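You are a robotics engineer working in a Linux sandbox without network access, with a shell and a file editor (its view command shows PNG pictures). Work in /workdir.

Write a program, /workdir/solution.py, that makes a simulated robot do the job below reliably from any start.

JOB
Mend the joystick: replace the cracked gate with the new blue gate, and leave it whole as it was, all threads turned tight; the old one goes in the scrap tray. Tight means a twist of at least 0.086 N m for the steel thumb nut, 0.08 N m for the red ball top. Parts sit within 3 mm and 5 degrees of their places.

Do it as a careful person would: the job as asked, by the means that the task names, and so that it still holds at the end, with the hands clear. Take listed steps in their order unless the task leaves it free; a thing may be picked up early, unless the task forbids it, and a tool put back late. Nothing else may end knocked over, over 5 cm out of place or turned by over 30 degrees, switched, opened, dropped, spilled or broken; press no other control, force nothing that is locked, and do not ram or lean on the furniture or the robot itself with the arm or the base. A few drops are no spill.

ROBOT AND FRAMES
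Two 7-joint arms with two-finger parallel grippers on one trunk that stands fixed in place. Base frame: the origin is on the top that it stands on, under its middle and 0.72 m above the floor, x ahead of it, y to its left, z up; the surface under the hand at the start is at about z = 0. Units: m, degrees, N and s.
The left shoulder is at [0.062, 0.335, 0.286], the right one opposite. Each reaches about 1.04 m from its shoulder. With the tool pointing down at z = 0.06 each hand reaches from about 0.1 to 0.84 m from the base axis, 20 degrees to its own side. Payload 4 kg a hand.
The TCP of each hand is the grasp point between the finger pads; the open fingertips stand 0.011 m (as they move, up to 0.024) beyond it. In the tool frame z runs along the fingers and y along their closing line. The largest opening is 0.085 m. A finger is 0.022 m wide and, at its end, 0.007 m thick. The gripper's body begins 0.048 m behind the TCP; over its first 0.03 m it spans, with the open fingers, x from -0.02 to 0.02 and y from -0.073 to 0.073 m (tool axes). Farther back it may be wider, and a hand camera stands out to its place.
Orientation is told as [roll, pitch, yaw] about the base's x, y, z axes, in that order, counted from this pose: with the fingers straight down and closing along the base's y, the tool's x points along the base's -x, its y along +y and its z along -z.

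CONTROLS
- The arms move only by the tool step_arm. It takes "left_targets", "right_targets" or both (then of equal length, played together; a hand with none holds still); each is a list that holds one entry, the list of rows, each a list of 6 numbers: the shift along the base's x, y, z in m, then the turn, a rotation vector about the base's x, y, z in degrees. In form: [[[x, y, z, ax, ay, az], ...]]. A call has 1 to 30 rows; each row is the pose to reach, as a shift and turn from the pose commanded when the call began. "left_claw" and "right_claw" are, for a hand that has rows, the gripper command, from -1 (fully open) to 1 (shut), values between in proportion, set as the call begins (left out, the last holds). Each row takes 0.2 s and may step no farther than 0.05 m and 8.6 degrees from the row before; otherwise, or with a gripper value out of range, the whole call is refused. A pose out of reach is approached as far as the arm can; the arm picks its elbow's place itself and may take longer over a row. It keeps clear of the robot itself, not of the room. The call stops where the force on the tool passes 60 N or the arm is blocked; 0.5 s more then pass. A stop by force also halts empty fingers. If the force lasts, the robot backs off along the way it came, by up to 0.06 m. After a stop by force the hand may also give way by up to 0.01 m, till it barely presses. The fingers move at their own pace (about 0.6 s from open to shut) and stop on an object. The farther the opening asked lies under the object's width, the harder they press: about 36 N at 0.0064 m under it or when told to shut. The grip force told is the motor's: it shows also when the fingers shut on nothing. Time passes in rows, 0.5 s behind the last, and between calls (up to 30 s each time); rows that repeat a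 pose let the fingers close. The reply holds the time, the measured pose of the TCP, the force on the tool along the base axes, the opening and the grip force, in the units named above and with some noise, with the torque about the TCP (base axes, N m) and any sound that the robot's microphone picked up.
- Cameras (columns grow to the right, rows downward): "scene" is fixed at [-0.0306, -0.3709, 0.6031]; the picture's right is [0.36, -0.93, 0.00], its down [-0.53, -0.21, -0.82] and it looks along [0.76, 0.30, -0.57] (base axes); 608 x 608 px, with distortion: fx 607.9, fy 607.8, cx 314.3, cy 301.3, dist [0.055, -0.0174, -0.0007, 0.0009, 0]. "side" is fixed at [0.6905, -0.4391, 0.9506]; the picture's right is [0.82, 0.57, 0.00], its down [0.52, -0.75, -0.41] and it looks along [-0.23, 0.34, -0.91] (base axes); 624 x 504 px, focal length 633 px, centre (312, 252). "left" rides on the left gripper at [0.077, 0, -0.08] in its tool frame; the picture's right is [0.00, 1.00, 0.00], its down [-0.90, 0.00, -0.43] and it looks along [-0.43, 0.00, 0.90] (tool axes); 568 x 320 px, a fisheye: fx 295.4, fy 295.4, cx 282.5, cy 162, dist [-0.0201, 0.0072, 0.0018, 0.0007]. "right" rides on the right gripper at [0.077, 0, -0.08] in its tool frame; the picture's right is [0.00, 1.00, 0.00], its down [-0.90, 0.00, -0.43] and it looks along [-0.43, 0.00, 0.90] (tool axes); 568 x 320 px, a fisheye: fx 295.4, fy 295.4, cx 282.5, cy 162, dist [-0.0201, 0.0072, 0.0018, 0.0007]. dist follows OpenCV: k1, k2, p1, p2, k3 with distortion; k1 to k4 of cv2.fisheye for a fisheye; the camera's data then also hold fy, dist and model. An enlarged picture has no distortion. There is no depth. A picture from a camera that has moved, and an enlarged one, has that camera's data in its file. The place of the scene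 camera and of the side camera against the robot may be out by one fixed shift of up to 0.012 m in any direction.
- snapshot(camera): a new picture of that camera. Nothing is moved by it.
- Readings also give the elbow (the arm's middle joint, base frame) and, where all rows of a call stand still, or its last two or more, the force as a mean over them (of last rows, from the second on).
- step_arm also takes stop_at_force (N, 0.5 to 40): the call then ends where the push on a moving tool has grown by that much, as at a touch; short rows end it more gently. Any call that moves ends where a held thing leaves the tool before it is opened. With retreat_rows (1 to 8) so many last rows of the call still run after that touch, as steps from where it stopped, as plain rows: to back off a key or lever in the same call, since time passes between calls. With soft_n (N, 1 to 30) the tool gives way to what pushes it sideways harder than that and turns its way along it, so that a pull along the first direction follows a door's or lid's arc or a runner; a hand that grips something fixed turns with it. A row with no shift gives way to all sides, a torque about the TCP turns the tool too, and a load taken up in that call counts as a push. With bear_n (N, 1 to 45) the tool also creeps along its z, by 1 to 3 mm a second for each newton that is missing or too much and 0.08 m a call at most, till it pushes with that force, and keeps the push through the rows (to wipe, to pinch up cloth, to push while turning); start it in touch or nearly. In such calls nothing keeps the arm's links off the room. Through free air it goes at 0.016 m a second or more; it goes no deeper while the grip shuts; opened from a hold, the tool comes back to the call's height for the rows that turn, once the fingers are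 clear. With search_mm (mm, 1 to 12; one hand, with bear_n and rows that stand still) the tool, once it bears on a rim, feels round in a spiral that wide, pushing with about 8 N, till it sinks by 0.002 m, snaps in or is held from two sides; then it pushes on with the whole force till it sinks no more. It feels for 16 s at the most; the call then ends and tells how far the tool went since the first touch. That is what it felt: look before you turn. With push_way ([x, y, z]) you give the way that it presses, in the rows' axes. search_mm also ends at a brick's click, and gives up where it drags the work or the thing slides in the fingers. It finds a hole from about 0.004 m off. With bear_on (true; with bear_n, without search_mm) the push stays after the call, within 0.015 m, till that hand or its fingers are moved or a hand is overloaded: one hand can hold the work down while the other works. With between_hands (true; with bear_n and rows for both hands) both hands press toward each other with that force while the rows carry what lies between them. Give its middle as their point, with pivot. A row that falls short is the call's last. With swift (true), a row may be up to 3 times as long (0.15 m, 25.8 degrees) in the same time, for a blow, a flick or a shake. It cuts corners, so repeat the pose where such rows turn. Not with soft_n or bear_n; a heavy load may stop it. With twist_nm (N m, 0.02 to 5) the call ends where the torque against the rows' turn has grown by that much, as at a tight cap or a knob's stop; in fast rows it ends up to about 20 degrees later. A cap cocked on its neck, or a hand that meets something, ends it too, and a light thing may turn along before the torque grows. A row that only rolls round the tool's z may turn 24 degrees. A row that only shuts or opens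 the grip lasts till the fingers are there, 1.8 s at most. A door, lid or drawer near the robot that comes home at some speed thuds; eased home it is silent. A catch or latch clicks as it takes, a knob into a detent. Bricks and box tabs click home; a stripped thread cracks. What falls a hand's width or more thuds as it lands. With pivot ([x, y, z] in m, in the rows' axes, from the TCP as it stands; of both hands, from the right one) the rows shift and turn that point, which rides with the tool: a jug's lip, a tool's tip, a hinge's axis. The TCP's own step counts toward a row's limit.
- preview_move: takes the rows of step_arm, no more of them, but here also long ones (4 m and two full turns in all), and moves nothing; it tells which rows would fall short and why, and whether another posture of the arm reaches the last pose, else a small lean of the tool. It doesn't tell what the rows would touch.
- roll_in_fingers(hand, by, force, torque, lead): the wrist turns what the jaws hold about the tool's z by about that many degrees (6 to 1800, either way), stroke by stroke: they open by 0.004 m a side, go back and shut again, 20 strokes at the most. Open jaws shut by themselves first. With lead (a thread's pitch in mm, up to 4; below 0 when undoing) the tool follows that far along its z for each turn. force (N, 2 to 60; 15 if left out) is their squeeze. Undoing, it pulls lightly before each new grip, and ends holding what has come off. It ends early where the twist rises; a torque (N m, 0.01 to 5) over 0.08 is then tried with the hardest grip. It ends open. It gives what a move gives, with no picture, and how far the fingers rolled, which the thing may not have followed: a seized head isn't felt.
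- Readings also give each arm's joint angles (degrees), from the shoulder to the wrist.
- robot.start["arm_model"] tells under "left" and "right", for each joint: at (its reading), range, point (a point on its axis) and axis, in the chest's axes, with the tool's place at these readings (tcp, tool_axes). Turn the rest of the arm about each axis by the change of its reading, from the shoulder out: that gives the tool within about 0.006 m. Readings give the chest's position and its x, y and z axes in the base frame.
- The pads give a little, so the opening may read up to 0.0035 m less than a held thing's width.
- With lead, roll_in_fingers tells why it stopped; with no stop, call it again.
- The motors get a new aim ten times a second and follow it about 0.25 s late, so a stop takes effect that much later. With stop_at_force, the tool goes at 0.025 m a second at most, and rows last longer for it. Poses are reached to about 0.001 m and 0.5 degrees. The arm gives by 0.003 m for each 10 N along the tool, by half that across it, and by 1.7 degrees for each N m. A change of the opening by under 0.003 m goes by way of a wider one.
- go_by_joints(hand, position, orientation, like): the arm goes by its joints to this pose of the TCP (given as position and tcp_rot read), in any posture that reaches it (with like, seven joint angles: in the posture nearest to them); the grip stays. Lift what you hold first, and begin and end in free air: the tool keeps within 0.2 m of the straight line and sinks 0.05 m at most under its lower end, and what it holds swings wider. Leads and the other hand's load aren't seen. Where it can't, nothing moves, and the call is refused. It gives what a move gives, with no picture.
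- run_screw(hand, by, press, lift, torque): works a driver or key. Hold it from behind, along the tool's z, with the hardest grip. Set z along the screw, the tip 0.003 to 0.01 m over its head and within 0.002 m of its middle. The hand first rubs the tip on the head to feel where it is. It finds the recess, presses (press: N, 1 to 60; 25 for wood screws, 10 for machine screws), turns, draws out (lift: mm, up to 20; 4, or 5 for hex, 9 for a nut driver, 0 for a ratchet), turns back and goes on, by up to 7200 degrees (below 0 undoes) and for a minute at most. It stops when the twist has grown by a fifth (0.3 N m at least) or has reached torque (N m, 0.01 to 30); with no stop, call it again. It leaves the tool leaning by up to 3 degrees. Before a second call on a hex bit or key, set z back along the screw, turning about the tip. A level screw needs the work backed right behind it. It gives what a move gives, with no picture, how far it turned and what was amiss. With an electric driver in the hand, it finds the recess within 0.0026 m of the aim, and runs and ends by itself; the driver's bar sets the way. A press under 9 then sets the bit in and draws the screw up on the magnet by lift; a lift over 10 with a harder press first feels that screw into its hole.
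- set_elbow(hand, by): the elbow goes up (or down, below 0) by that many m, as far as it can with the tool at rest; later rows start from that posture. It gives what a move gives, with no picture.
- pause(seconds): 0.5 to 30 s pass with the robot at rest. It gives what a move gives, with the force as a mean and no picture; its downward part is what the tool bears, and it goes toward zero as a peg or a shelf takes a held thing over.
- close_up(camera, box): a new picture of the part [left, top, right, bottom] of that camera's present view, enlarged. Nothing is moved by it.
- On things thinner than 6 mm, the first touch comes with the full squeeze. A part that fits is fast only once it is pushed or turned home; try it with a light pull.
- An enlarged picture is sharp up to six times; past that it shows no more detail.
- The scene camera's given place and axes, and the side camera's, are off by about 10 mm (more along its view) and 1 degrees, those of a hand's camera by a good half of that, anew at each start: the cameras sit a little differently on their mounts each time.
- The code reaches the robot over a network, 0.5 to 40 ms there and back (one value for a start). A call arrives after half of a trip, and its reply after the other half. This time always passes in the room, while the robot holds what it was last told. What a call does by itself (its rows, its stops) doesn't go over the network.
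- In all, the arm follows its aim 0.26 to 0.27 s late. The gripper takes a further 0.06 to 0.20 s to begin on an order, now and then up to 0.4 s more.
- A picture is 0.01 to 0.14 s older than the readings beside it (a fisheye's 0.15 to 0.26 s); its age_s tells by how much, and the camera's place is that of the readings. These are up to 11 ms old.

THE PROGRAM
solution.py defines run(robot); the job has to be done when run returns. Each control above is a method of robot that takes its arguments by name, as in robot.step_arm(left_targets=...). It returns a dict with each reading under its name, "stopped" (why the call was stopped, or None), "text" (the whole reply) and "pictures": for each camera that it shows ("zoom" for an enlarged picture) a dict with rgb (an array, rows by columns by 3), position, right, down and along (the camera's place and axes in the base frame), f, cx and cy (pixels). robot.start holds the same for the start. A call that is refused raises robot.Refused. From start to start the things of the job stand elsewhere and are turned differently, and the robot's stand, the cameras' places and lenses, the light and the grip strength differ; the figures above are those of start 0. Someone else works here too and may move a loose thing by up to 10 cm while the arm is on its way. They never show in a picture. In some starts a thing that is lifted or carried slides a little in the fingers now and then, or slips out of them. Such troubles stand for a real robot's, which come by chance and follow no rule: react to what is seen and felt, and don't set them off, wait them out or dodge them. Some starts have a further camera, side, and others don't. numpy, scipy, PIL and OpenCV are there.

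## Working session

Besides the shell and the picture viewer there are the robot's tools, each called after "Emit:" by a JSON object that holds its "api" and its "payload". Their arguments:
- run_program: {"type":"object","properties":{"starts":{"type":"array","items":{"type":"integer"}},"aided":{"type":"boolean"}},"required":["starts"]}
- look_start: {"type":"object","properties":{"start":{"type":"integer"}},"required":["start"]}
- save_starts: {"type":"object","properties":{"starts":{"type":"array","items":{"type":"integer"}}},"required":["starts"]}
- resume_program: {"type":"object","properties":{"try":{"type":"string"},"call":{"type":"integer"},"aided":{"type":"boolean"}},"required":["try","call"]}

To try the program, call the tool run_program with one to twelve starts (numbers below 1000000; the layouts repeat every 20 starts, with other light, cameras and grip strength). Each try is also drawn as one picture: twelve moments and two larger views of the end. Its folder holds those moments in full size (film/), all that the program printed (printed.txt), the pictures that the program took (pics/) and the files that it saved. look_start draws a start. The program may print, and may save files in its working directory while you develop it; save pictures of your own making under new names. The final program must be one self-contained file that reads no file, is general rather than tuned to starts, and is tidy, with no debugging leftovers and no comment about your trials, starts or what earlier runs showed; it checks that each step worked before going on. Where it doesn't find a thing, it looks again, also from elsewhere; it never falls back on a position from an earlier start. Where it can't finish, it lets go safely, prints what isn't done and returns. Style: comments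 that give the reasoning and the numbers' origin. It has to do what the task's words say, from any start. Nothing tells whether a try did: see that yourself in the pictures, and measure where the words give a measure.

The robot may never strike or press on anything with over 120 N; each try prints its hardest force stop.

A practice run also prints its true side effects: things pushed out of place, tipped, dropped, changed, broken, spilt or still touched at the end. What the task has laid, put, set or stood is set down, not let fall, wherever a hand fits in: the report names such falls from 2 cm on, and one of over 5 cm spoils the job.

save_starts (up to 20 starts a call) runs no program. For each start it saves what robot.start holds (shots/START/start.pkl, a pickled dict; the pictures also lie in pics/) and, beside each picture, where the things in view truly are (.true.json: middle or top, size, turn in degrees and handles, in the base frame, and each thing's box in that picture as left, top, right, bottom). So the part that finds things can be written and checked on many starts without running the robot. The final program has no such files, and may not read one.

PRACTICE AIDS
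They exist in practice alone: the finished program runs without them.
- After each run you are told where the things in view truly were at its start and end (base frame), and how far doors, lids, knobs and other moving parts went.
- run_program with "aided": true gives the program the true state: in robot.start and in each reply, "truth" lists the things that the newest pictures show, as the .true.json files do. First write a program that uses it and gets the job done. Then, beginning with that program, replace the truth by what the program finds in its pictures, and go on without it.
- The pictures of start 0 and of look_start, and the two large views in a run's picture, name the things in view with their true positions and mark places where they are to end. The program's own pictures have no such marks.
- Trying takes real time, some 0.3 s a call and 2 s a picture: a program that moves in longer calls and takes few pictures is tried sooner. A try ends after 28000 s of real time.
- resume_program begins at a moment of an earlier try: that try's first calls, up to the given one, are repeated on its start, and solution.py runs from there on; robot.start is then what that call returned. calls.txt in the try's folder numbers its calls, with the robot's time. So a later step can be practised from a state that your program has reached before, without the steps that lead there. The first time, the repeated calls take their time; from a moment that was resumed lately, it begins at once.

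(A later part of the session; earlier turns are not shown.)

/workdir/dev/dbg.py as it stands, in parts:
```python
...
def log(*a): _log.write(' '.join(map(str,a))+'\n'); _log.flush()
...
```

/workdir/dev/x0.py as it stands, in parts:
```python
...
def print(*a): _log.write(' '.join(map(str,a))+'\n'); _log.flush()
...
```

```bash
cd /workdir; for s in 66 77; do echo "#### $s"; sed -n '/== thread/,$p' runs/013_start$s/log.txt | grep -v "^        true\|pic p\|CASE\|SETTLED" | awk '/^TQ/{printf "%s:%s ",$3,$6; next} /^  t=/{ if ($0 ~ /RIF|crack|sound|twist_nm/) {print ""; print substr($0,1,12) substr($0,index($0,"Tz="),260)}; next} /^(left|right|chest|t:)/{next} {print ""; print}' | grep -v '^$' | cut -c1-420; done
```

```text
#### 66
== thread ball
GRIP ball 0.0342 [  0.4   0.  -27.9]
-169.5:0.007 -167.9:-0.072 -165.8:-0.025 -163.9:-0.023 -161.9:-0.045 -62.1:0.020 
  t=136.3 30Tz=-0.09 o=33.9 g=30.7 j7=23.4 stopped in row 30 (right hand): the torque grew by the amount asked; the commanded pose is now the measured one
MADE 3 0.07 88.1
-150.0:-0.043 
  t=155.8 30Tz=-0.01 o=33.8 g=30.6 j7=3.7 
  t=158.7 30Tz=-0.15 o=33.8 g=30.9 j7=-12.8 stopped in row 7 (right hand): the torque grew by the amount asked; the commanded pose is now the measured one
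MADE 3 0.12 108.4
-158.2:-0.021 
  t=175.0 23Tz=-0.12 o=33.7 g=31.3 j7=-10.7 stopped in row 14 (right hand): the torque grew by the amount asked; the commanded pose is now the measured one
MADE 8 0.07 91.30000000000001
-149.7:-0.086 
  t=190.1 8xTz=-0.1 o=33.6 g=31.1 j7=13.5 stopped in row 6 (right hand): the torque grew by the amount asked; the commanded pose is now the measured one
MADE 23 0.07 102.80000000000001
-152.1:-0.046 
  t=209.9 30Tz=0.01 o=33.6 g=30.8 j7=-6.5 
  t=211.1 30Tz=-0.04 o=33.6 g=30.6 j7=-12.4 stopped in row 3 (right hand): the torque grew by the amount asked; the commanded pose is now the measured one
MADE 95.29999999999998
-147.9:-0.075 -151.2:0.060 -155.5:0.133 -159.5:0.140 -163.4:0.115 -166.8:0.440 
== unscrew ball
GRIP ball 0.0351 [  0.1   0.  -27.8]
STROKES 7
PUT ball [ 407.1 -309.8    6.6]
GRIP sleeve 0.0155 [  0.5   0.  -34.5]
PUT sleeve [ 466.5 -314.1    7.1]
== thread nut0
GRIP nut0 0.0195 [ -0.8   0.  -26.7]
-169.8:-0.027 -167.7:-0.033 -165.7:-0.010 -163.6:-0.018 -161.6:-0.007 -61.8:-0.018 
  t=434.9 30Tz=0.01 o=19.1 g=31.2 j7=-5.8 
  t=439.7 30Tz=-0.05 o=19.1 g=30.8 j7=-34.1 stopped in row 12 (right hand): the torque grew by the amount asked; the commanded pose is now the measured one
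MADE 3 0.07 123.4
-185.4:-0.019 
  t=458.2 30Tz=0.02 o=18.8 g=31.1 j7=-39.3 
  t=461.4 30Tz=-0.05 o=18.8 g=30.7 j7=-56.9 stopped in row 8 (right hand): the torque grew by the amount asked; the commanded pose is now the measured one
MADE 3 0.12 109.70000000000002
-195.0:0.009 
  t=477.5 23Tz=-0.05 o=18.7 g=30.6 j7=-53.8 stopped in row 12 (right hand): the torque grew by the amount asked; the commanded pose is now the measured one
MADE 8 0.07 86.70000000000002
-181.8:-0.007 
  t=492.0 8xTz=-0.04 o=18.9 g=30.9 j7=-22.4 stopped in row 6 (right hand): the torque grew by the amount asked; the commanded pose is now the measured one
MADE 23 0.07 101.29999999999995
-182.9:-0.005 
  t=512.6 30Tz=-0.03 o=18.8 g=30.9 j7=-43.5 
  t=513.5 30Tz=-0.01 o=18.8 g=31.3 j7=-45.6 stopped in row 3 (right hand): the torque grew by the amount asked; the commanded pose is now the measured one
MADE 91.70000000000002
-174.7:-0.023 -178.7:-0.018 -182.8:0.013 -186.7:0.000 -190.9:0.018 -194.8:0.040 -198.8:0.040 
== thread nut1
GRIP nut1 0.0196 [  0.6   0.  -28.1]
-170.0:-0.017 -168.0:-0.020 -166.1:-0.030 -164.1:-0.015 -162.1:0.003 -62.1:-0.020 
  t=612.6   Tz=0.02 o=29.3 g=0.0 j7=-1.5 fingers rolled: 123.0 | strokes: 3 | stopped: the twist at the wrist rose to the torque asked for
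fingers rolled: 123.0
strokes: 3
stopped: the twist at the wrist rose to the torque asked for
-169.9:0.073 -168.1:0.055 -166.1:0.010 -164.1:-0.002 -162.1:-0.007 -160.1:-0.020 -158.1:-0.010 
  t=660.0 30Tz=-0.03 o=19.0 g=30.7 j7=-3.0 stopped in row 25 (right hand): the torque grew by the amount asked; the commanded pose is now the measured one
MADE 73.0
-140.9:-0.010 -144.5:0.033 -148.5:0.010 -152.5:0.035 -156.7:0.050 -160.5:0.048 -164.7:0.048 -168.7:0.055 -172.6:0.055 -182.5:0.098 -192.8:0.030 -202.7:-0.055 -212.7:-0.013 -222.7:0.090 -232.6:0.053 -243.0:-0.043 -252.6:0.055 
== unscrew nut0
GRIP nut0 0.0199 [  1.   0. -26.]
STROKES 7
PUT nut0 [ 437.  -264.7    8. ]
== capture nut0
== pick nut0
TRUE-MEM [-0.04725711  0.67454544]
GRIP nut0 0.0191 [ -0.4   0.  -25.8]
ERR (0, 0)
CREEP bottom 57.7
ERR (0.8, 0)
CREEP bottom 57.5
ERR (-1.3, 0)
CREEP bottom 57.2
ERR (0, 1.3)
CREEP bottom 61.3
SPIRAL 57.29871680950059
ERR (0, -2)
CREEP bottom 60.3
SPIRAL 57.199955597063976
PUT nut0 [ 436.5 -263.7    6.4]
== capture sleeve
== pick sleeve
TRUE-MEM [0.51600274 0.13486911]
GRIP sleeve 0.0157 [  0.2   0.  -34.8]
ERR (0, 0)
CREEP bottom 60.0
SPIRAL 52.70057802963823
ERR (0.8, 0)
CREEP bottom 79.3
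SPIRAL 52.801039125701166
ERR (-1.3, 0)
CREEP bottom 62.9
SPIRAL 52.70063103217543
ERR (0, 1.3)
CREEP bottom 80.9
SPIRAL 59.20160622543393
ERR (0, -2)
CREEP bottom 80.9
SPIRAL 68.50027594110617
PUT sleeve [ 468.3 -313.7    6.6]
== capture ball
== pick ball
TRUE-MEM [-0.1004996  -0.22843846]
GRIP ball 0.0346 [ -0.4   0.  -28.6]
ERR (0, 0)
CREEP bottom 89.3
ERR (0.8, 0)
CREEP bottom 89.2
ERR (-1.3, 0)
CREEP bottom 89.9
ERR (0, 1.3)
CREEP bottom 91.6
SPIRAL 91.50004355926727
ERR (0, -2)
CREEP bottom 93.8
SPIRAL 93.70066489234502
PUT ball [ 407.2 -309.4    9.1]
#### 77
== thread ball
GRIP ball 0.0345 [ -1.2   0.  -27.7]
-170.0:-0.060 -168.2:-0.113 -166.0:-0.133 -164.2:-0.113 -162.3:-0.122 -61.5:-0.002 
  t=144.8   Tz=-0.01 o=50.8 g=0.1 j7=64.8 fingers rolled: 95.0 | strokes: 3 | stopped: the twist at the wrist rose to the torque asked for
fingers rolled: 95.0
strokes: 3
stopped: the twist at the wrist rose to the torque asked for
-170.1:-0.090 -167.9:-0.133 -166.0:-0.163 -164.2:-0.117 -161.9:-0.125 -160.1:-0.098 -158.0:-0.098 
  t=192.4 30Tz=-0.06 o=34.0 g=28.4 j7=17.9 stopped in row 30 (right hand): the torque grew by the amount asked; the commanded pose is now the measured one
MADE 87.19999999999999
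-155.2:-0.067 -159.2:0.008 -163.0:0.008 -167.0:0.087 -170.8:0.128 -175.0:0.080 -178.4:0.328 
== unscrew ball
GRIP ball 0.0341 [  0.1   0.  -27.4]
STROKES 7
PUT ball [ 403.7 -320.5    7.8]
GRIP sleeve 0.0156 [  0.6   0.  -34.6]
PUT sleeve [ 464.7 -320.6    7.3]
== thread nut0
GRIP nut0 0.0197 [  0.3   0.  -27.2]
-169.7:0.023 -167.9:-0.003 -165.8:0.002 -164.1:0.005 -162.0:-0.002 -62.0:0.002 
  t=437.6   Tz=0.03 o=29.5 g=0.1 j7=30.8 fingers rolled: 119.0 | strokes: 3 | stopped: the twist at the wrist rose to the torque asked for
fingers rolled: 119.0
strokes: 3
stopped: the twist at the wrist rose to the torque asked for
-169.9:0.000 -168.0:-0.025 -166.1:-0.007 -164.1:-0.028 -162.0:-0.012 -159.9:-0.035 -157.8:-0.008 
  t=485.6 30Tz=0.0 o=19.9 g=28.6 j7=1.8 stopped in row 26 (right hand): the torque grew by the amount asked; the commanded pose is now the measured one
MADE 75.4
-143.4:-0.013 -147.2:0.018 -151.3:-0.017 -155.1:0.013 -159.2:0.022 -163.3:0.005 -167.0:-0.003 -171.2:0.007 -175.4:-0.040 -185.3:0.045 -195.2:0.050 -205.0:0.085 -215.4:0.070 -225.5:-0.028 -235.3:0.013 -245.0:0.080 -255.3:0.030 
== thread nut1
GRIP nut1 0.0195 [  0.2   0.  -26.7]
-170.0:0.025 -167.7:0.005 -166.1:0.007 -163.9:-0.007 -161.9:0.007 -61.8:0.008 
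  t=636.4 30Tz=0.03 o=19.3 g=29.1 j7=-13.7 
  t=639.9 30Tz=0.0 o=19.3 g=28.2 j7=-32.6 stopped in row 8 (right hand): the torque grew by the amount asked; the commanded pose is now the measured one
MADE 3 0.07 111.19999999999999
-173.1:-0.011 
  t=658.7 30Tz=0.05 o=19.2 g=28.7 j7=-31.9 
  t=662.0 30Tz=-0.08 o=19.2 g=28.5 j7=-50.3 stopped in row 8 (right hand): the torque grew by the amount asked; the commanded pose is now the measured one
MADE 3 0.12 110.10000000000005
-183.2:0.007 
  t=678.0 23Tz=-0.07 o=19.4 g=28.8 j7=-41.9 stopped in row 12 (right hand): the torque grew by the amount asked; the commanded pose is now the measured one
MADE 8 0.07 88.69999999999996
-171.9:-0.015 
  t=692.9 8xTz=-0.06 o=18.5 g=29.1 j7=-12.5 stopped in row 6 (right hand): the torque grew by the amount asked; the commanded pose is now the measured one
MADE 23 0.07 101.30000000000001
-173.2:-0.009 
  t=711.4 30Tz=0.01 o=19.0 g=28.5 j7=-32.5 
  t=713.2 30Tz=0.0 o=19.0 g=28.9 j7=-41.0 stopped in row 4 (right hand): the torque grew by the amount asked; the commanded pose is now the measured one
MADE 98.6
-171.8:-0.012 -175.6:0.030 -179.7:0.028 -183.7:0.025 -187.7:0.010 -191.5:0.028 -195.7:0.060 -199.4:0.080 -203.5:0.107 -213.4:0.070 -223.8:-0.018 -233.4:-0.050 -243.2:0.085 -253.6:0.055 -263.6:-0.030 -273.6:-0.030 -283.6:0.100 
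== unscrew nut0
GRIP nut0 0.0203 [  1.    0.  -26.9]
STROKES 7
PUT nut0 [ 431.  -273.8    6.7]
== capture nut0
== pick nut0
TRUE-MEM [0.02010309 0.76259483]
GRIP nut0 0.0191 [  0.5   0.  -27.6]
ERR (0, 0)
CREEP bottom 57.8
ERR (0.8, 0)
CREEP bottom 60.5
SPIRAL 57.8003049014166
ERR (-1.3, 0)
CREEP bottom 58.6
ERR (0, 1.3)
CREEP bottom 57.6
ERR (0, -2)
CREEP bottom 60.1
SPIRAL 57.19843513735632
PUT nut0 [ 430.8 -274.     6.4]
== capture sleeve
== pick sleeve
TRUE-MEM [ 0.31283177 -0.41778213]
GRIP sleeve 0.0157 [  0.1   0.  -34.2]
ERR (0, 0)
CREEP bottom 59.7
SPIRAL 53.000452216154684
ERR (0.8, 0)
CREEP bottom 58.6
SPIRAL 53.000452216154684
ERR (-1.3, 0)
CREEP bottom 81.3
SPIRAL 64.39991241258197
ERR (0, 1.3)
CREEP bottom 78.6
SPIRAL 55.90040012645571
ERR (0, -2)
CREEP bottom 72.0
SPIRAL 53.099704052675406
PUT sleeve [ 463.9 -321.4    6.9]
== capture ball
== pick ball
TRUE-MEM [0.28653536 0.49255327]
GRIP ball 0.0337 [  0.6   0.  -27.9]
ERR (0, 0)
CREEP bottom 89.2
ERR (0.8, 0)
CREEP bottom 89.8
ERR (-1.3, 0)
CREEP bottom 90.8
ERR (0, 1.3)
CREEP bottom 91.0
SPIRAL 91.00004249735893
ERR (0, -2)
CREEP bottom 93.8
SPIRAL 91.0966819578327
PUT ball [ 404.2 -320.5    9. ]
```

```bash
cd /workdir && cat > dev/l1.py <<'EOF'
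import sys,re
for s in sys.argv[2:]:
    print('####',s); cur={}; name=None; out=[]
    for l in open(f'runs/{sys.argv[1]}_start{s}/log.txt'):
        m=re.match(r'\s+true (.*?) \[(.*)\] (\S+) (\S+)',l)
        if m: cur[m[1]]=(m[3],m[2].split(', ')[2]); continue
        if l.startswith('== '):
            if out: print(' '.join(out)); out=[]
            name={'ball':'red ball top1','nut0':'steel thumb nut1','nut1':'steel thumb nut2'}[l.split()[2]] if 'thread' in l else None
            if name: print(l.strip(),cur[name])
        if not name: continue
        if l.startswith('  t='):
            o=re.search(r'o=(\S+)',l)[1]
            if 'RIF' in l: out.append('RIF'); 
            if 'w0.0' in l: out.append('|grip')
        if l.startswith('TQ'): w=l.split(); out.append(f"{float(w[2]):.0f}/{float(cur[name][0]):.0f}:{float(w[5])*1000:.0f}({o})")
        if l.startswith('MADE'): out.append('stop')
    if out: print(' '.join(out))
EOF
python3 dev/l1.py 013 62 66 72 77; grep -l -i "crack" runs/013*/calls.txt; grep -h -i "sound\|heard" runs/013*/log.txt | cut -c1-300 | head -5
```

```text
#### 62
== thread ball ('-2.0', '0.099')
|grip -170/-2:123(33.9) -168/-1:-110(33.9) -166/1:-125(33.9) -164/3:-125(33.9) -162/5:-135(33.9) -62/105:13(33.9) RIF |grip -169/3:97(34.2) -168/4:-68(34.2) -166/5:-60(34.2) -164/7:-52(34.2) -162/9:-30(34.2) -160/11:-42(34.2) -158/12:-30(34.2) stop -149/20:-35(34.1) -152/16:55(34.1) -156/12:115(34.1) -160/8:133(34.1) -164/4:122(34.1) -168/0:128(34.1) -172/-2:440(34.1)
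== thread nut0 ('-2.0', '0.059')
|grip -170/-2:0(20.0) -168/0:-10(20.0) -166/2:-3(20.0) -164/4:-20(20.0) -162/6:-22(20.0) -62/107:-13(19.6) RIF |grip -170/-23:38(19.1) -168/-23:5(19.1) -166/-22:-7(18.9) -164/-20:-5(18.9) -162/-18:25(18.9) -160/-16:-33(18.9) -158/-14:-10(18.9) stop -147/-3:-8(18.9) -151/-7:33(18.9) -155/-11:25(18.9) -159/-15:20(18.9) -163/-18:28(18.9) -167/-23:22(18.9) -171/-26:35(19.1) -175/-29:7(19.1) -179/-33:72(19.1) -189/-40:115(19.1) -199/-41:70(19.9) -209/-42:-20(19.9) -219/-42:-18(19.1) -229/-42:55(19.7) -239/-43:15(19.9) -249/-43:-45(19.7) -259/-43:30(18.8)
== thread nut1 ('-2.0', '0.059')
|grip -170/-2:-2(20.1) -168/0:18(20.1) -166/2:3(20.1) -164/4:10(20.1) -162/6:-15(20.1) -62/107:7(19.7) stop -187/-9:-20(19.3) |grip stop -200/-20:9(18.8) |grip stop -191/-11:-13(18.5) |grip stop -193/-14:-5(18.6) |grip stop -190/-10:2(18.7) -194/-14:7(18.7) -198/-18:28(18.7) -202/-22:8(18.7) -206/-25:35(19.2) -210/-28:35(19.2) -214/-32:43(19.2) -218/-35:80(19.2) -222/-38:105(19.2) -232/-42:90(19.6) -242/-42:-25(20.3) -252/-42:-98(19.2) -262/-42:102(19.2) -272/-43:58(19.8) -283/-44:-10(19.8) -293/-44:-22(19.2) -302/-44:140(19.7)
#### 66
== thread ball ('2.0', '0.099')
|grip -170/2:7(34.2) -168/3:-72(34.2) -166/5:-25(34.2) -164/6:-23(34.2) -162/8:-45(33.9) -62/107:20(33.9) stop -150/18:-43(33.9) |grip stop -158/8:-21(33.8) |grip stop -150/16:-86(33.7) |grip stop -152/14:-46(33.6) |grip stop -148/18:-75(33.6) -151/15:60(33.6) -156/11:133(33.6) -160/7:140(33.6) -163/3:115(33.6) -167/2:440(34.1)
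== thread nut0 ('2.0', '0.059')
|grip -170/2:-27(19.5) -168/4:-33(19.5) -166/7:-10(19.5) -164/9:-18(19.5) -162/12:-7(19.5) -62/116:-18(19.1) stop -185/-6:-19(19.1) |grip stop -195/-15:9(18.8) |grip stop -182/-2:-7(18.7) |grip stop -183/-3:-5(18.9) |grip stop -175/5:-23(18.8) -179/2:-18(18.8) -183/-3:13(18.8) -187/-6:0(18.8) -191/-10:18(18.8) -195/-14:40(19.0) -199/-18:40(19.0)
== thread nut1 ('2.0', '0.059')
|grip -170/2:-17(19.6) -168/4:-20(19.6) -166/6:-30(19.6) -164/8:-15(19.6) -162/10:3(19.6) -62/114:-20(19.5) RIF |grip -170/-21:73(19.2) -168/-22:55(19.2) -166/-22:10(18.8) -164/-21:-2(18.8) -162/-19:-7(18.8) -160/-17:-20(19.3) -158/-15:-10(19.3) stop -141/3:-10(19.0) -144/-1:33(19.0) -148/-4:10(19.0) -152/-8:35(19.0) -157/-12:50(19.0) -160/-16:48(19.0) -165/-20:48(19.0) -169/-23:55(19.0) -173/-26:55(19.0) -182/-34:98(19.0) -193/-35:30(19.8) -203/-35:-55(19.8) -213/-35:-13(19.3) -223/-35:90(19.5) -233/-36:53(20.0) -243/-36:-43(19.8) -253/-36:55(19.2)
#### 72
== thread ball ('28.0', '0.099')
|grip -170/28:22(34.1) -168/29:-110(34.1) -166/31:-138(34.1) -164/33:-138(34.1) -162/35:-133(34.1) -62/136:-5(34.1) stop -150/47:-40(34.1) |grip stop -160/37:-84(34.0) |grip stop -154/43:-55(34.0) |grip stop -158/38:-87(33.5) |grip stop -148/49:-43(33.9) -151/46:73(33.9) -155/41:72(33.9) -159/37:95(33.9) -163/34:100(33.9) -167/29:125(33.9) -170/27:605(33.8)
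== thread nut0 ('28.0', '0.059')
|grip -170/28:5(20.1) -168/29:-10(20.1) -166/31:-20(20.1) -164/33:-13(20.1) -162/35:13(20.1) -62/135:3(20.1) stop -175/22:-20(20.1) |grip stop -183/14:-30(19.9) |grip stop -173/24:-7(19.7) |grip stop -174/21:-6(20.2) |grip stop -174/20:-3(20.0) -178/16:18(20.0) -182/12:35(20.0) -186/9:50(20.0) -190/6:18(20.0) -194/6:13(20.0) -198/6:2(20.0)
== thread nut1 ('28.0', '0.059')
|grip -170/28:0(20.0) -168/30:5(20.0) -166/31:5(20.0) -164/34:5(20.0) -162/35:-10(20.0) -62/135:-2(20.0) RIF |grip -170/11:37(19.1) -168/13:5(19.1) -166/15:-25(19.1) -164/17:5(19.1) -162/19:10(19.1) -160/21:7(19.1) -158/22:-5(19.1) stop -157/24:-12(19.3) -160/20:35(19.1) -164/16:25(19.1) -168/12:40(19.1) -173/8:48(19.1) -176/5:20(19.1) -181/2:55(19.1) -184/-1:72(19.1) -188/-5:85(19.1) -198/-7:77(19.5) -208/-8:13(20.1) -219/-8:-65(19.1) -228/-8:85(19.1) -239/-9:43(20.0) -249/-9:-18(20.0) -259/-9:-20(19.4) -268/-10:73(19.8)
#### 77
== thread ball ('16.0', '0.099')
|grip -170/16:-60(34.5) -168/18:-113(34.5) -166/20:-133(34.5) -164/21:-113(34.5) -162/23:-122(34.5) -62/124:-2(34.5) RIF |grip -170/19:-90(34.6) -168/21:-133(34.6) -166/23:-163(34.6) -164/25:-117(34.6) -162/27:-125(34.6) -160/29:-98(34.6) -158/32:-98(34.0) stop -155/35:-67(34.0) -159/32:8(34.0) -163/29:8(34.0) -167/25:87(34.0) -171/21:128(34.0) -175/17:80(34.0) -178/16:328(33.6)
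== thread nut0 ('16.0', '0.059')
|grip -170/16:23(19.7) -168/15:-3(19.1) -166/16:2(19.1) -164/18:5(19.1) -162/20:-2(19.1) -62/119:2(19.1) RIF |grip -170/-6:0(19.9) -168/-4:-25(19.9) -166/-2:-7(19.9) -164/-1:-28(19.9) -162/1:-12(19.9) -160/3:-35(19.9) -158/5:-8(19.9) stop -143/20:-13(19.9) -147/16:18(19.9) -151/12:-17(19.9) -155/8:13(19.9) -159/4:22(19.9) -163/0:5(19.9) -167/0:-3(19.9) -171/0:7(19.9) -175/0:-40(19.9) -185/-4:45(19.2) -195/-12:50(19.2) -205/-19:85(19.6) -215/-20:70(19.8) -226/-20:-28(19.4) -235/-20:13(19.2) -245/-20:80(19.3) -255/-21:30(20.0)
== thread nut1 ('16.0', '0.059')
|grip -170/16:25(19.5) -168/15:5(19.3) -166/16:7(19.3) -164/18:-7(19.3) -162/20:7(19.3) -62/119:8(19.3) stop -173/7:-11(19.3) |grip stop -183/-3:7(19.2) |grip stop -172/8:-15(19.4) |grip stop -173/6:-9(18.5) |grip stop -172/8:-12(19.0) -176/4:30(19.0) -180/0:28(19.0) -184/-3:25(19.0) -188/-7:10(19.1) -192/-10:28(19.1) -196/-13:60(19.1) -199/-16:80(19.1) -204/-19:107(19.1) -213/-21:70(20.3) -224/-21:-18(20.3) -233/-21:-50(18.9) -243/-21:85(19.9) -254/-22:55(19.9) -264/-22:-30(19.7) -274/-22:-30(18.7) -284/-22:100(19.5)
```

```bash
cd /workdir && for s in 72 77; do echo "### $s"; grep "^CASE\|^==\|^ERR\|STROKES" runs/013_start$s/log.txt | awk '/^CASE/{gsub(/[\[\]]/," "); printf "(%.1f %.1f %.1f) ",$2,$3,$4; next}{printf "%s ",$0}'; echo; done; echo; sed -n '/== capture ball/,$p' runs/013_start62/log.txt | grep -v "pic p" | tail -32 | cut -c1-190; sed -n '/LEAN/,/== thread/p' runs/013_start62/log.txt | grep -v "pic p"| head -36 | cut -c1-170
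```

```text
### 72
== thread ball (599.9 -198.8 27.4) == unscrew ball (600.2 -198.6 27.4) STROKES 7 (599.9 -198.9 27.5) == thread nut0 (599.5 -198.3 27.3) == thread nut1 (599.8 -198.4 27.4) == unscrew nut0 (599.6 -198.4 27.4) STROKES 7 == capture nut0 == pick nut0 (599.2 -198.4 27.4) ERR (0, 0) (597.3 -203.9 27.9) ERR (0.8, 0) (596.7 -203.6 27.7) ERR (-1.3, 0) (591.2 -208.8 27.1) ERR (0, 1.3) (589.3 -207.1 26.5) ERR (0, -2) == capture sleeve == pick sleeve (589.4 -207.2 26.4) ERR (0, 0) (589.5 -207.0 26.5) ERR (0.8, 0) (589.2 -206.9 26.4) ERR (-1.3, 0) (589.4 -207.5 26.5) ERR (0, 1.3) (589.1 -206.7 26.5) ERR (0, -2) == capture ball == pick ball (589.1 -206.9 26.4) ERR (0, 0) (589.4 -207.2 26.5) ERR (0.8, 0) (589.3 -207.0 26.4) ERR (-1.3, 0) (581.4 -209.8 25.9) ERR (0, 1.3) (580.1 -208.8 25.5) ERR (0, -2) 
### 77
== thread ball (615.3 -219.7 15.9) == unscrew ball (615.0 -219.4 15.8) STROKES 7 (614.7 -219.5 15.8) == thread nut0 (614.8 -219.5 15.9) == thread nut1 (614.6 -218.9 15.7) == unscrew nut0 (614.7 -219.5 15.8) STROKES 7 == capture nut0 == pick nut0 (614.7 -219.8 15.8) ERR (0, 0) (614.5 -219.9 15.8) ERR (0.8, 0) (614.0 -218.7 15.5) ERR (-1.3, 0) (613.4 -218.9 15.4) ERR (0, 1.3) (612.0 -216.8 14.6) ERR (0, -2) == capture sleeve == pick sleeve (611.8 -217.4 14.8) ERR (0, 0) (611.7 -217.5 14.7) ERR (0.8, 0) (611.7 -217.5 14.7) ERR (-1.3, 0) (611.5 -217.3 14.6) ERR (0, 1.3) (611.7 -217.6 14.7) ERR (0, -2) == capture ball == pick ball (611.6 -217.6 14.7) ERR (0, 0) (603.8 -220.6 15.0) ERR (0.8, 0) (598.3 -224.3 15.6) ERR (-1.3, 0) (597.6 -224.4 15.7) ERR (0, 1.3) (597.9 -224.1 15.6) ERR (0, -2) 

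        true steel thumb nut2 [0.602, -0.151, 0.059] -44.0 0
        true red ball top1 [0.607, -0.189, 0.128] -14.0 1
        true cracked gate1 [0.6, -0.191, 0.042] -2.0 0
  t=1219.0 1x[-0.8, 0.3, 15.0]/0   -> [605.8, -187.9, 156.0] [0.0, 0.0, -92.9] F=[-0.2, -0.2, -0.7] Tz=0.03 o=34.0 g=33.8 j7=54.3 
        true red ball top1 [0.606, -0.188, 0.142] -14.0 1
CASE [ 600.17 -190.59   -2.41] 6 0.21
  t=1220.8 1x[-8.4, -2.5, -16.4]/0   -> [599.2, -191.3, 138.4] [0.0, 0.0, -92.9] F=[0.8, -0.3, -0.2] Tz=-0.03 o=34.0 g=34.1 j7=53.6 
        true red ball top1 [0.599, -0.191, 0.125] -14.0 1
  t=1222.0 3x[0.0, -0.0, -14.0]   -> [598.1, -190.2, 125.0] [0.0, 0.0, -92.9] F=[0.05, 0.1, -0.5] Tz=0.01 o=34.0 g=34.3 j7=53.1 
        true red ball top1 [0.598, -0.19, 0.112] -14.0 1
  t=1223.1 3x[0.3, -0.2, 2.0]   -> [598.7, -191.0, 126.1] [0.0, 0.0, -92.9] F=[-0.21, -0.14, -0.13] Tz=-0.02 o=34.0 g=34.0 j7=53.2 
        true red ball top1 [0.599, -0.191, 0.113] -14.0 1
SETTLED 1 [-0.15 -0.19]
ERR (-1.3, 0)
  t=1225.6 10x[0.0, 0.0, 0.0]  {'bear_n': 3, 'push_way': [0, 0, -1]} -> [599.6, -191.0, 119.1] [0.1, 0.1, -92.9] F=[1.05, 0.32, 1.23] Tz=0.02 o=34.0 g=34.1 j7=53.0 
        true steel thumb nut2 [0.601, -0.151, 0.059] -44.0 0
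        true red ball top1 [0.6, -0.191, 0.105] -14.0 0
CREEP bottom 90.5
  t=1226.7 2x[0.0, 0.0, 9.5]  {'stop_at_force': 6} -> [599.6, -191.0, 119.1] [0.0, 0.0, -92.9] F=[1.2, 0.5, -0.6] Tz=0.02 o=34.0 g=33.5 j7=53.1 stopped in row 2 FORCE
  t=1227.4 1x[0.0, 0.0, 20.9]   -> [597.7, -191.0, 130.7] [-0.8, 0.0, -92.9] F=[1.3, 0.2, -15.4] Tz=-0.03 o=34.0 g=33.7 j7=53.7 
        true joystick case1 [0.662, -0.194, 0.056] -2.0 3
        true clear gate cover1 [0.594, -0.191, 0.061] -2.0 3
        true steel thumb nut2 [0.596, -0.151, 0.07] -44.0 3
        true red ball top1 [0.597, -0.191, 0.116] -15.0 3
        true cracked gate1 [0.594, -0.191, 0.053] -2.0 3
  t=1228.2 1x[1.3, 0.2, 15.0]/0   -> [598.9, -190.6, 150.3] [-0.9, 0.1, -92.9] F=[1.4, -0.6, -15.7] Tz=0.02 o=33.2 g=33.4 j7=54.6 
        true joystick case1 [0.657, -0.194, 0.069] -3.0 9
        true clear gate cover1 [0.59, -0.19, 0.08] -3.0 9
        true steel thumb nut2 [0.593, -0.151, 0.089] -45.0 9
        true red ball top1 [0.599, -0.191, 0.135] -17.0 9
        true cracked gate1 [0.589, -0.19, 0.072] -3.0 9
        true scrap tray1 [0.471, -0.164, 0.02] 1.0 0
LEAN 42
  t=52.9 3x[69.7, 51.3, -34.7]/8   -> [910.5, -137.5, 77.3] [0.1, 41.6, -127.1] F=[0.3, 0.2, 0.4] Tz=0.0 o=85.4 g=0.1 j7=62.8 
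  t=54.5 1x[0.0, 0.0, -25.0]   -> [909.7, -137.3, 45.9] [0.1, 41.9, -127.0] F=[-0.4, -0.1, -1.6] Tz=0.03 o=85.4 g=0.0 j7=65.3 
  t=56.9 5x[0.0, 0.0, -15.0]  {'stop_at_force': 4} -> [911.1, -138.7, 35.5] [0.2, 41.8, -127.0] F=[0.3, 0.0, 0.5] Tz=0.01 o=85.4 g=0.1 j7=65.4 
  t=57.9 2x[-1.2, -1.6, 2.3] w77.0  -> [909.8, -140.3, 38.1] [0.2, 41.8, -127.0] F=[0.3, 0.6, 0.4] Tz=-0.03 o=77.2 g=0.0 j7=65.9 
        true blue gate1 [0.911, -0.136, 0.02] 1.0 0
  t=59.0 3x[1.9, 0.8, 0.0]/15   -> [910.2, -139.7, 40.4] [0.3, 42.2, -142.0] F=[-0.7, 0.3, 2.8] Tz=0.04 o=77.4 g=0.5 j7=58.1 
        true blue gate1 [0.911, -0.136, 0.02] -8.0 0
  t=60.1 3x[2.1, 1.0, 0.0]/15   -> [912.8, -138.7, 39.9] [0.1, 42.2, -157.1] F=[-1.4, -0.3, 2.3] Tz=0.06 o=77.4 g=1.3 j7=40.3 
        true blue gate1 [0.914, -0.136, 0.02] -24.0 0
  t=61.5 4x[2.4, 1.1, 0.0]/15   -> [916.3, -137.3, 38.7] [0.2, 42.1, -171.8] F=[-0.2, -0.4, 1.4] Tz=0.04 o=77.4 g=0.8 j7=14.7 
        true blue gate1 [0.917, -0.137, 0.02] -41.0 0
  t=62.4 1x[0.0, 0.0, 0.0] w85.3  -> [917.2, -137.2, 38.4] [0.2, 42.0, -172.1] F=[-0.03, 0.18, 0.56] Tz=-0.03 o=85.2 g=0.1 j7=13.9 
  t=63.3 2x[0.0, 0.0, 60.0]   -> [915.9, -137.4, 98.1] [0.2, 42.0, -172.1] F=[0.8, -0.5, -0.6] Tz=0.01 o=85.2 g=0.1 j7=11.9 
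  t=65.4 7x[-74.9, -52.6, 12.4]/43   -> [840.1, -190.3, 111.9] [0.3, 35.0, -129.8] F=[0.8, 0.0, -0.5] Tz=0.01 o=85.2 g=0.1 j7=65.3 
LEAN 41 49.0
  t=67.8 3x[74.9, 50.7, -29.8]/6 w66.0  -> [916.4, -140.0, 80.7] [0.1, 40.8, -131.2] F=[-0.5, -0.2, -0.4] Tz=-0.01 o=66.6 g=0.0 j7=58.3 
  t=70.3 1x[0.0, 0.0, -28.0]   -> [916.2, -139.8, 50.3] [0.1, 40.9, -131.2] F=[0.9, -0.1, 0.9] Tz=-0.01 o=66.6 g=0.1 j7=60.4 
  t=72.6 5x[-1.2, -1.4, -13.1]  {'stop_at_force': 4} -> [915.0, -141.6, 38.9] [0.2, 40.9, -131.2] F=[0.0, 0.2, -1.0] Tz=0.0 o=66.6 g=0.0 j7=61.4 
  t=74.3 1x[0.0, 0.0, 0.0] w0.0  -> [915.1, -141.9, 39.5] [0.2, 41.0, -131.1] F=[-0.43, -0.02, 0.97] Tz=-0.01 o=54.0 g=33.8 j7=61.6 
        true blue gate1 [0.918, -0.138, 0.02] -42.0 0
  t=77.1 6x[0.0, 0.0, 30.0]  {'stop_at_force': 6} -> [913.8, -141.1, 68.6] [0.1, 40.9, -131.1] F=[-0.4, -0.4, -0.5] Tz=-0.01 o=54.0 g=33.9 j7=60.0 
        true blue gate1 [0.917, -0.138, 0.049] -42.0 0
  t=78.9 1x[0.0, 0.0, -25.0]   -> [915.1, -142.6, 46.6] [0.3, 41.3, -131.1] F=[0.0, -0.3, 0.8] Tz=-0.01 o=54.0 g=33.8 j7=61.7 
        true blue gate1 [0.918, -0.139, 0.027] -42.0 0
  t=80.5 5x[0.0, 0.0, -9.0]  {'stop_at_force': 3} -> [914.9, -141.9, 39.2] [0.1, 41.1, -131.2] F=[0.1, -0.2, 1.8] Tz=0.01 o=54.0 g=33.5 j7=61.5 stopped in row 5 FORCE
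        true blue gate1 [0.918, -0.138, 0.02] -42.0 0
  t=81.4 1x[0.0, 0.0, 0.0] w66.0  -> [914.9, -141.9, 39.1] [0.1, 41.0, -131.1] F=[0.15, 0.02, 0.09] Tz=0.03 o=65.8 g=0.0 j7=61.6 
  t=82.3 2x[0.0, 0.0, 60.0]   -> [916.3, -139.8, 98.9] [0.1, 41.0, -131.2] F=[-0.1, -0.8, 0.2] Tz=-0.01 o=65.8 g=0.1 j7=57.3 
  t=85.2 11x[-213.7, 0.0, 100.8]/57   -> [699.9, -141.7, 201.0] [0.2, 0.0, -90.1] F=[0.5, -0.2, 0.1] Tz=0.01 o=65.8 g=0.0 j7=75.2 
== thread ball
```

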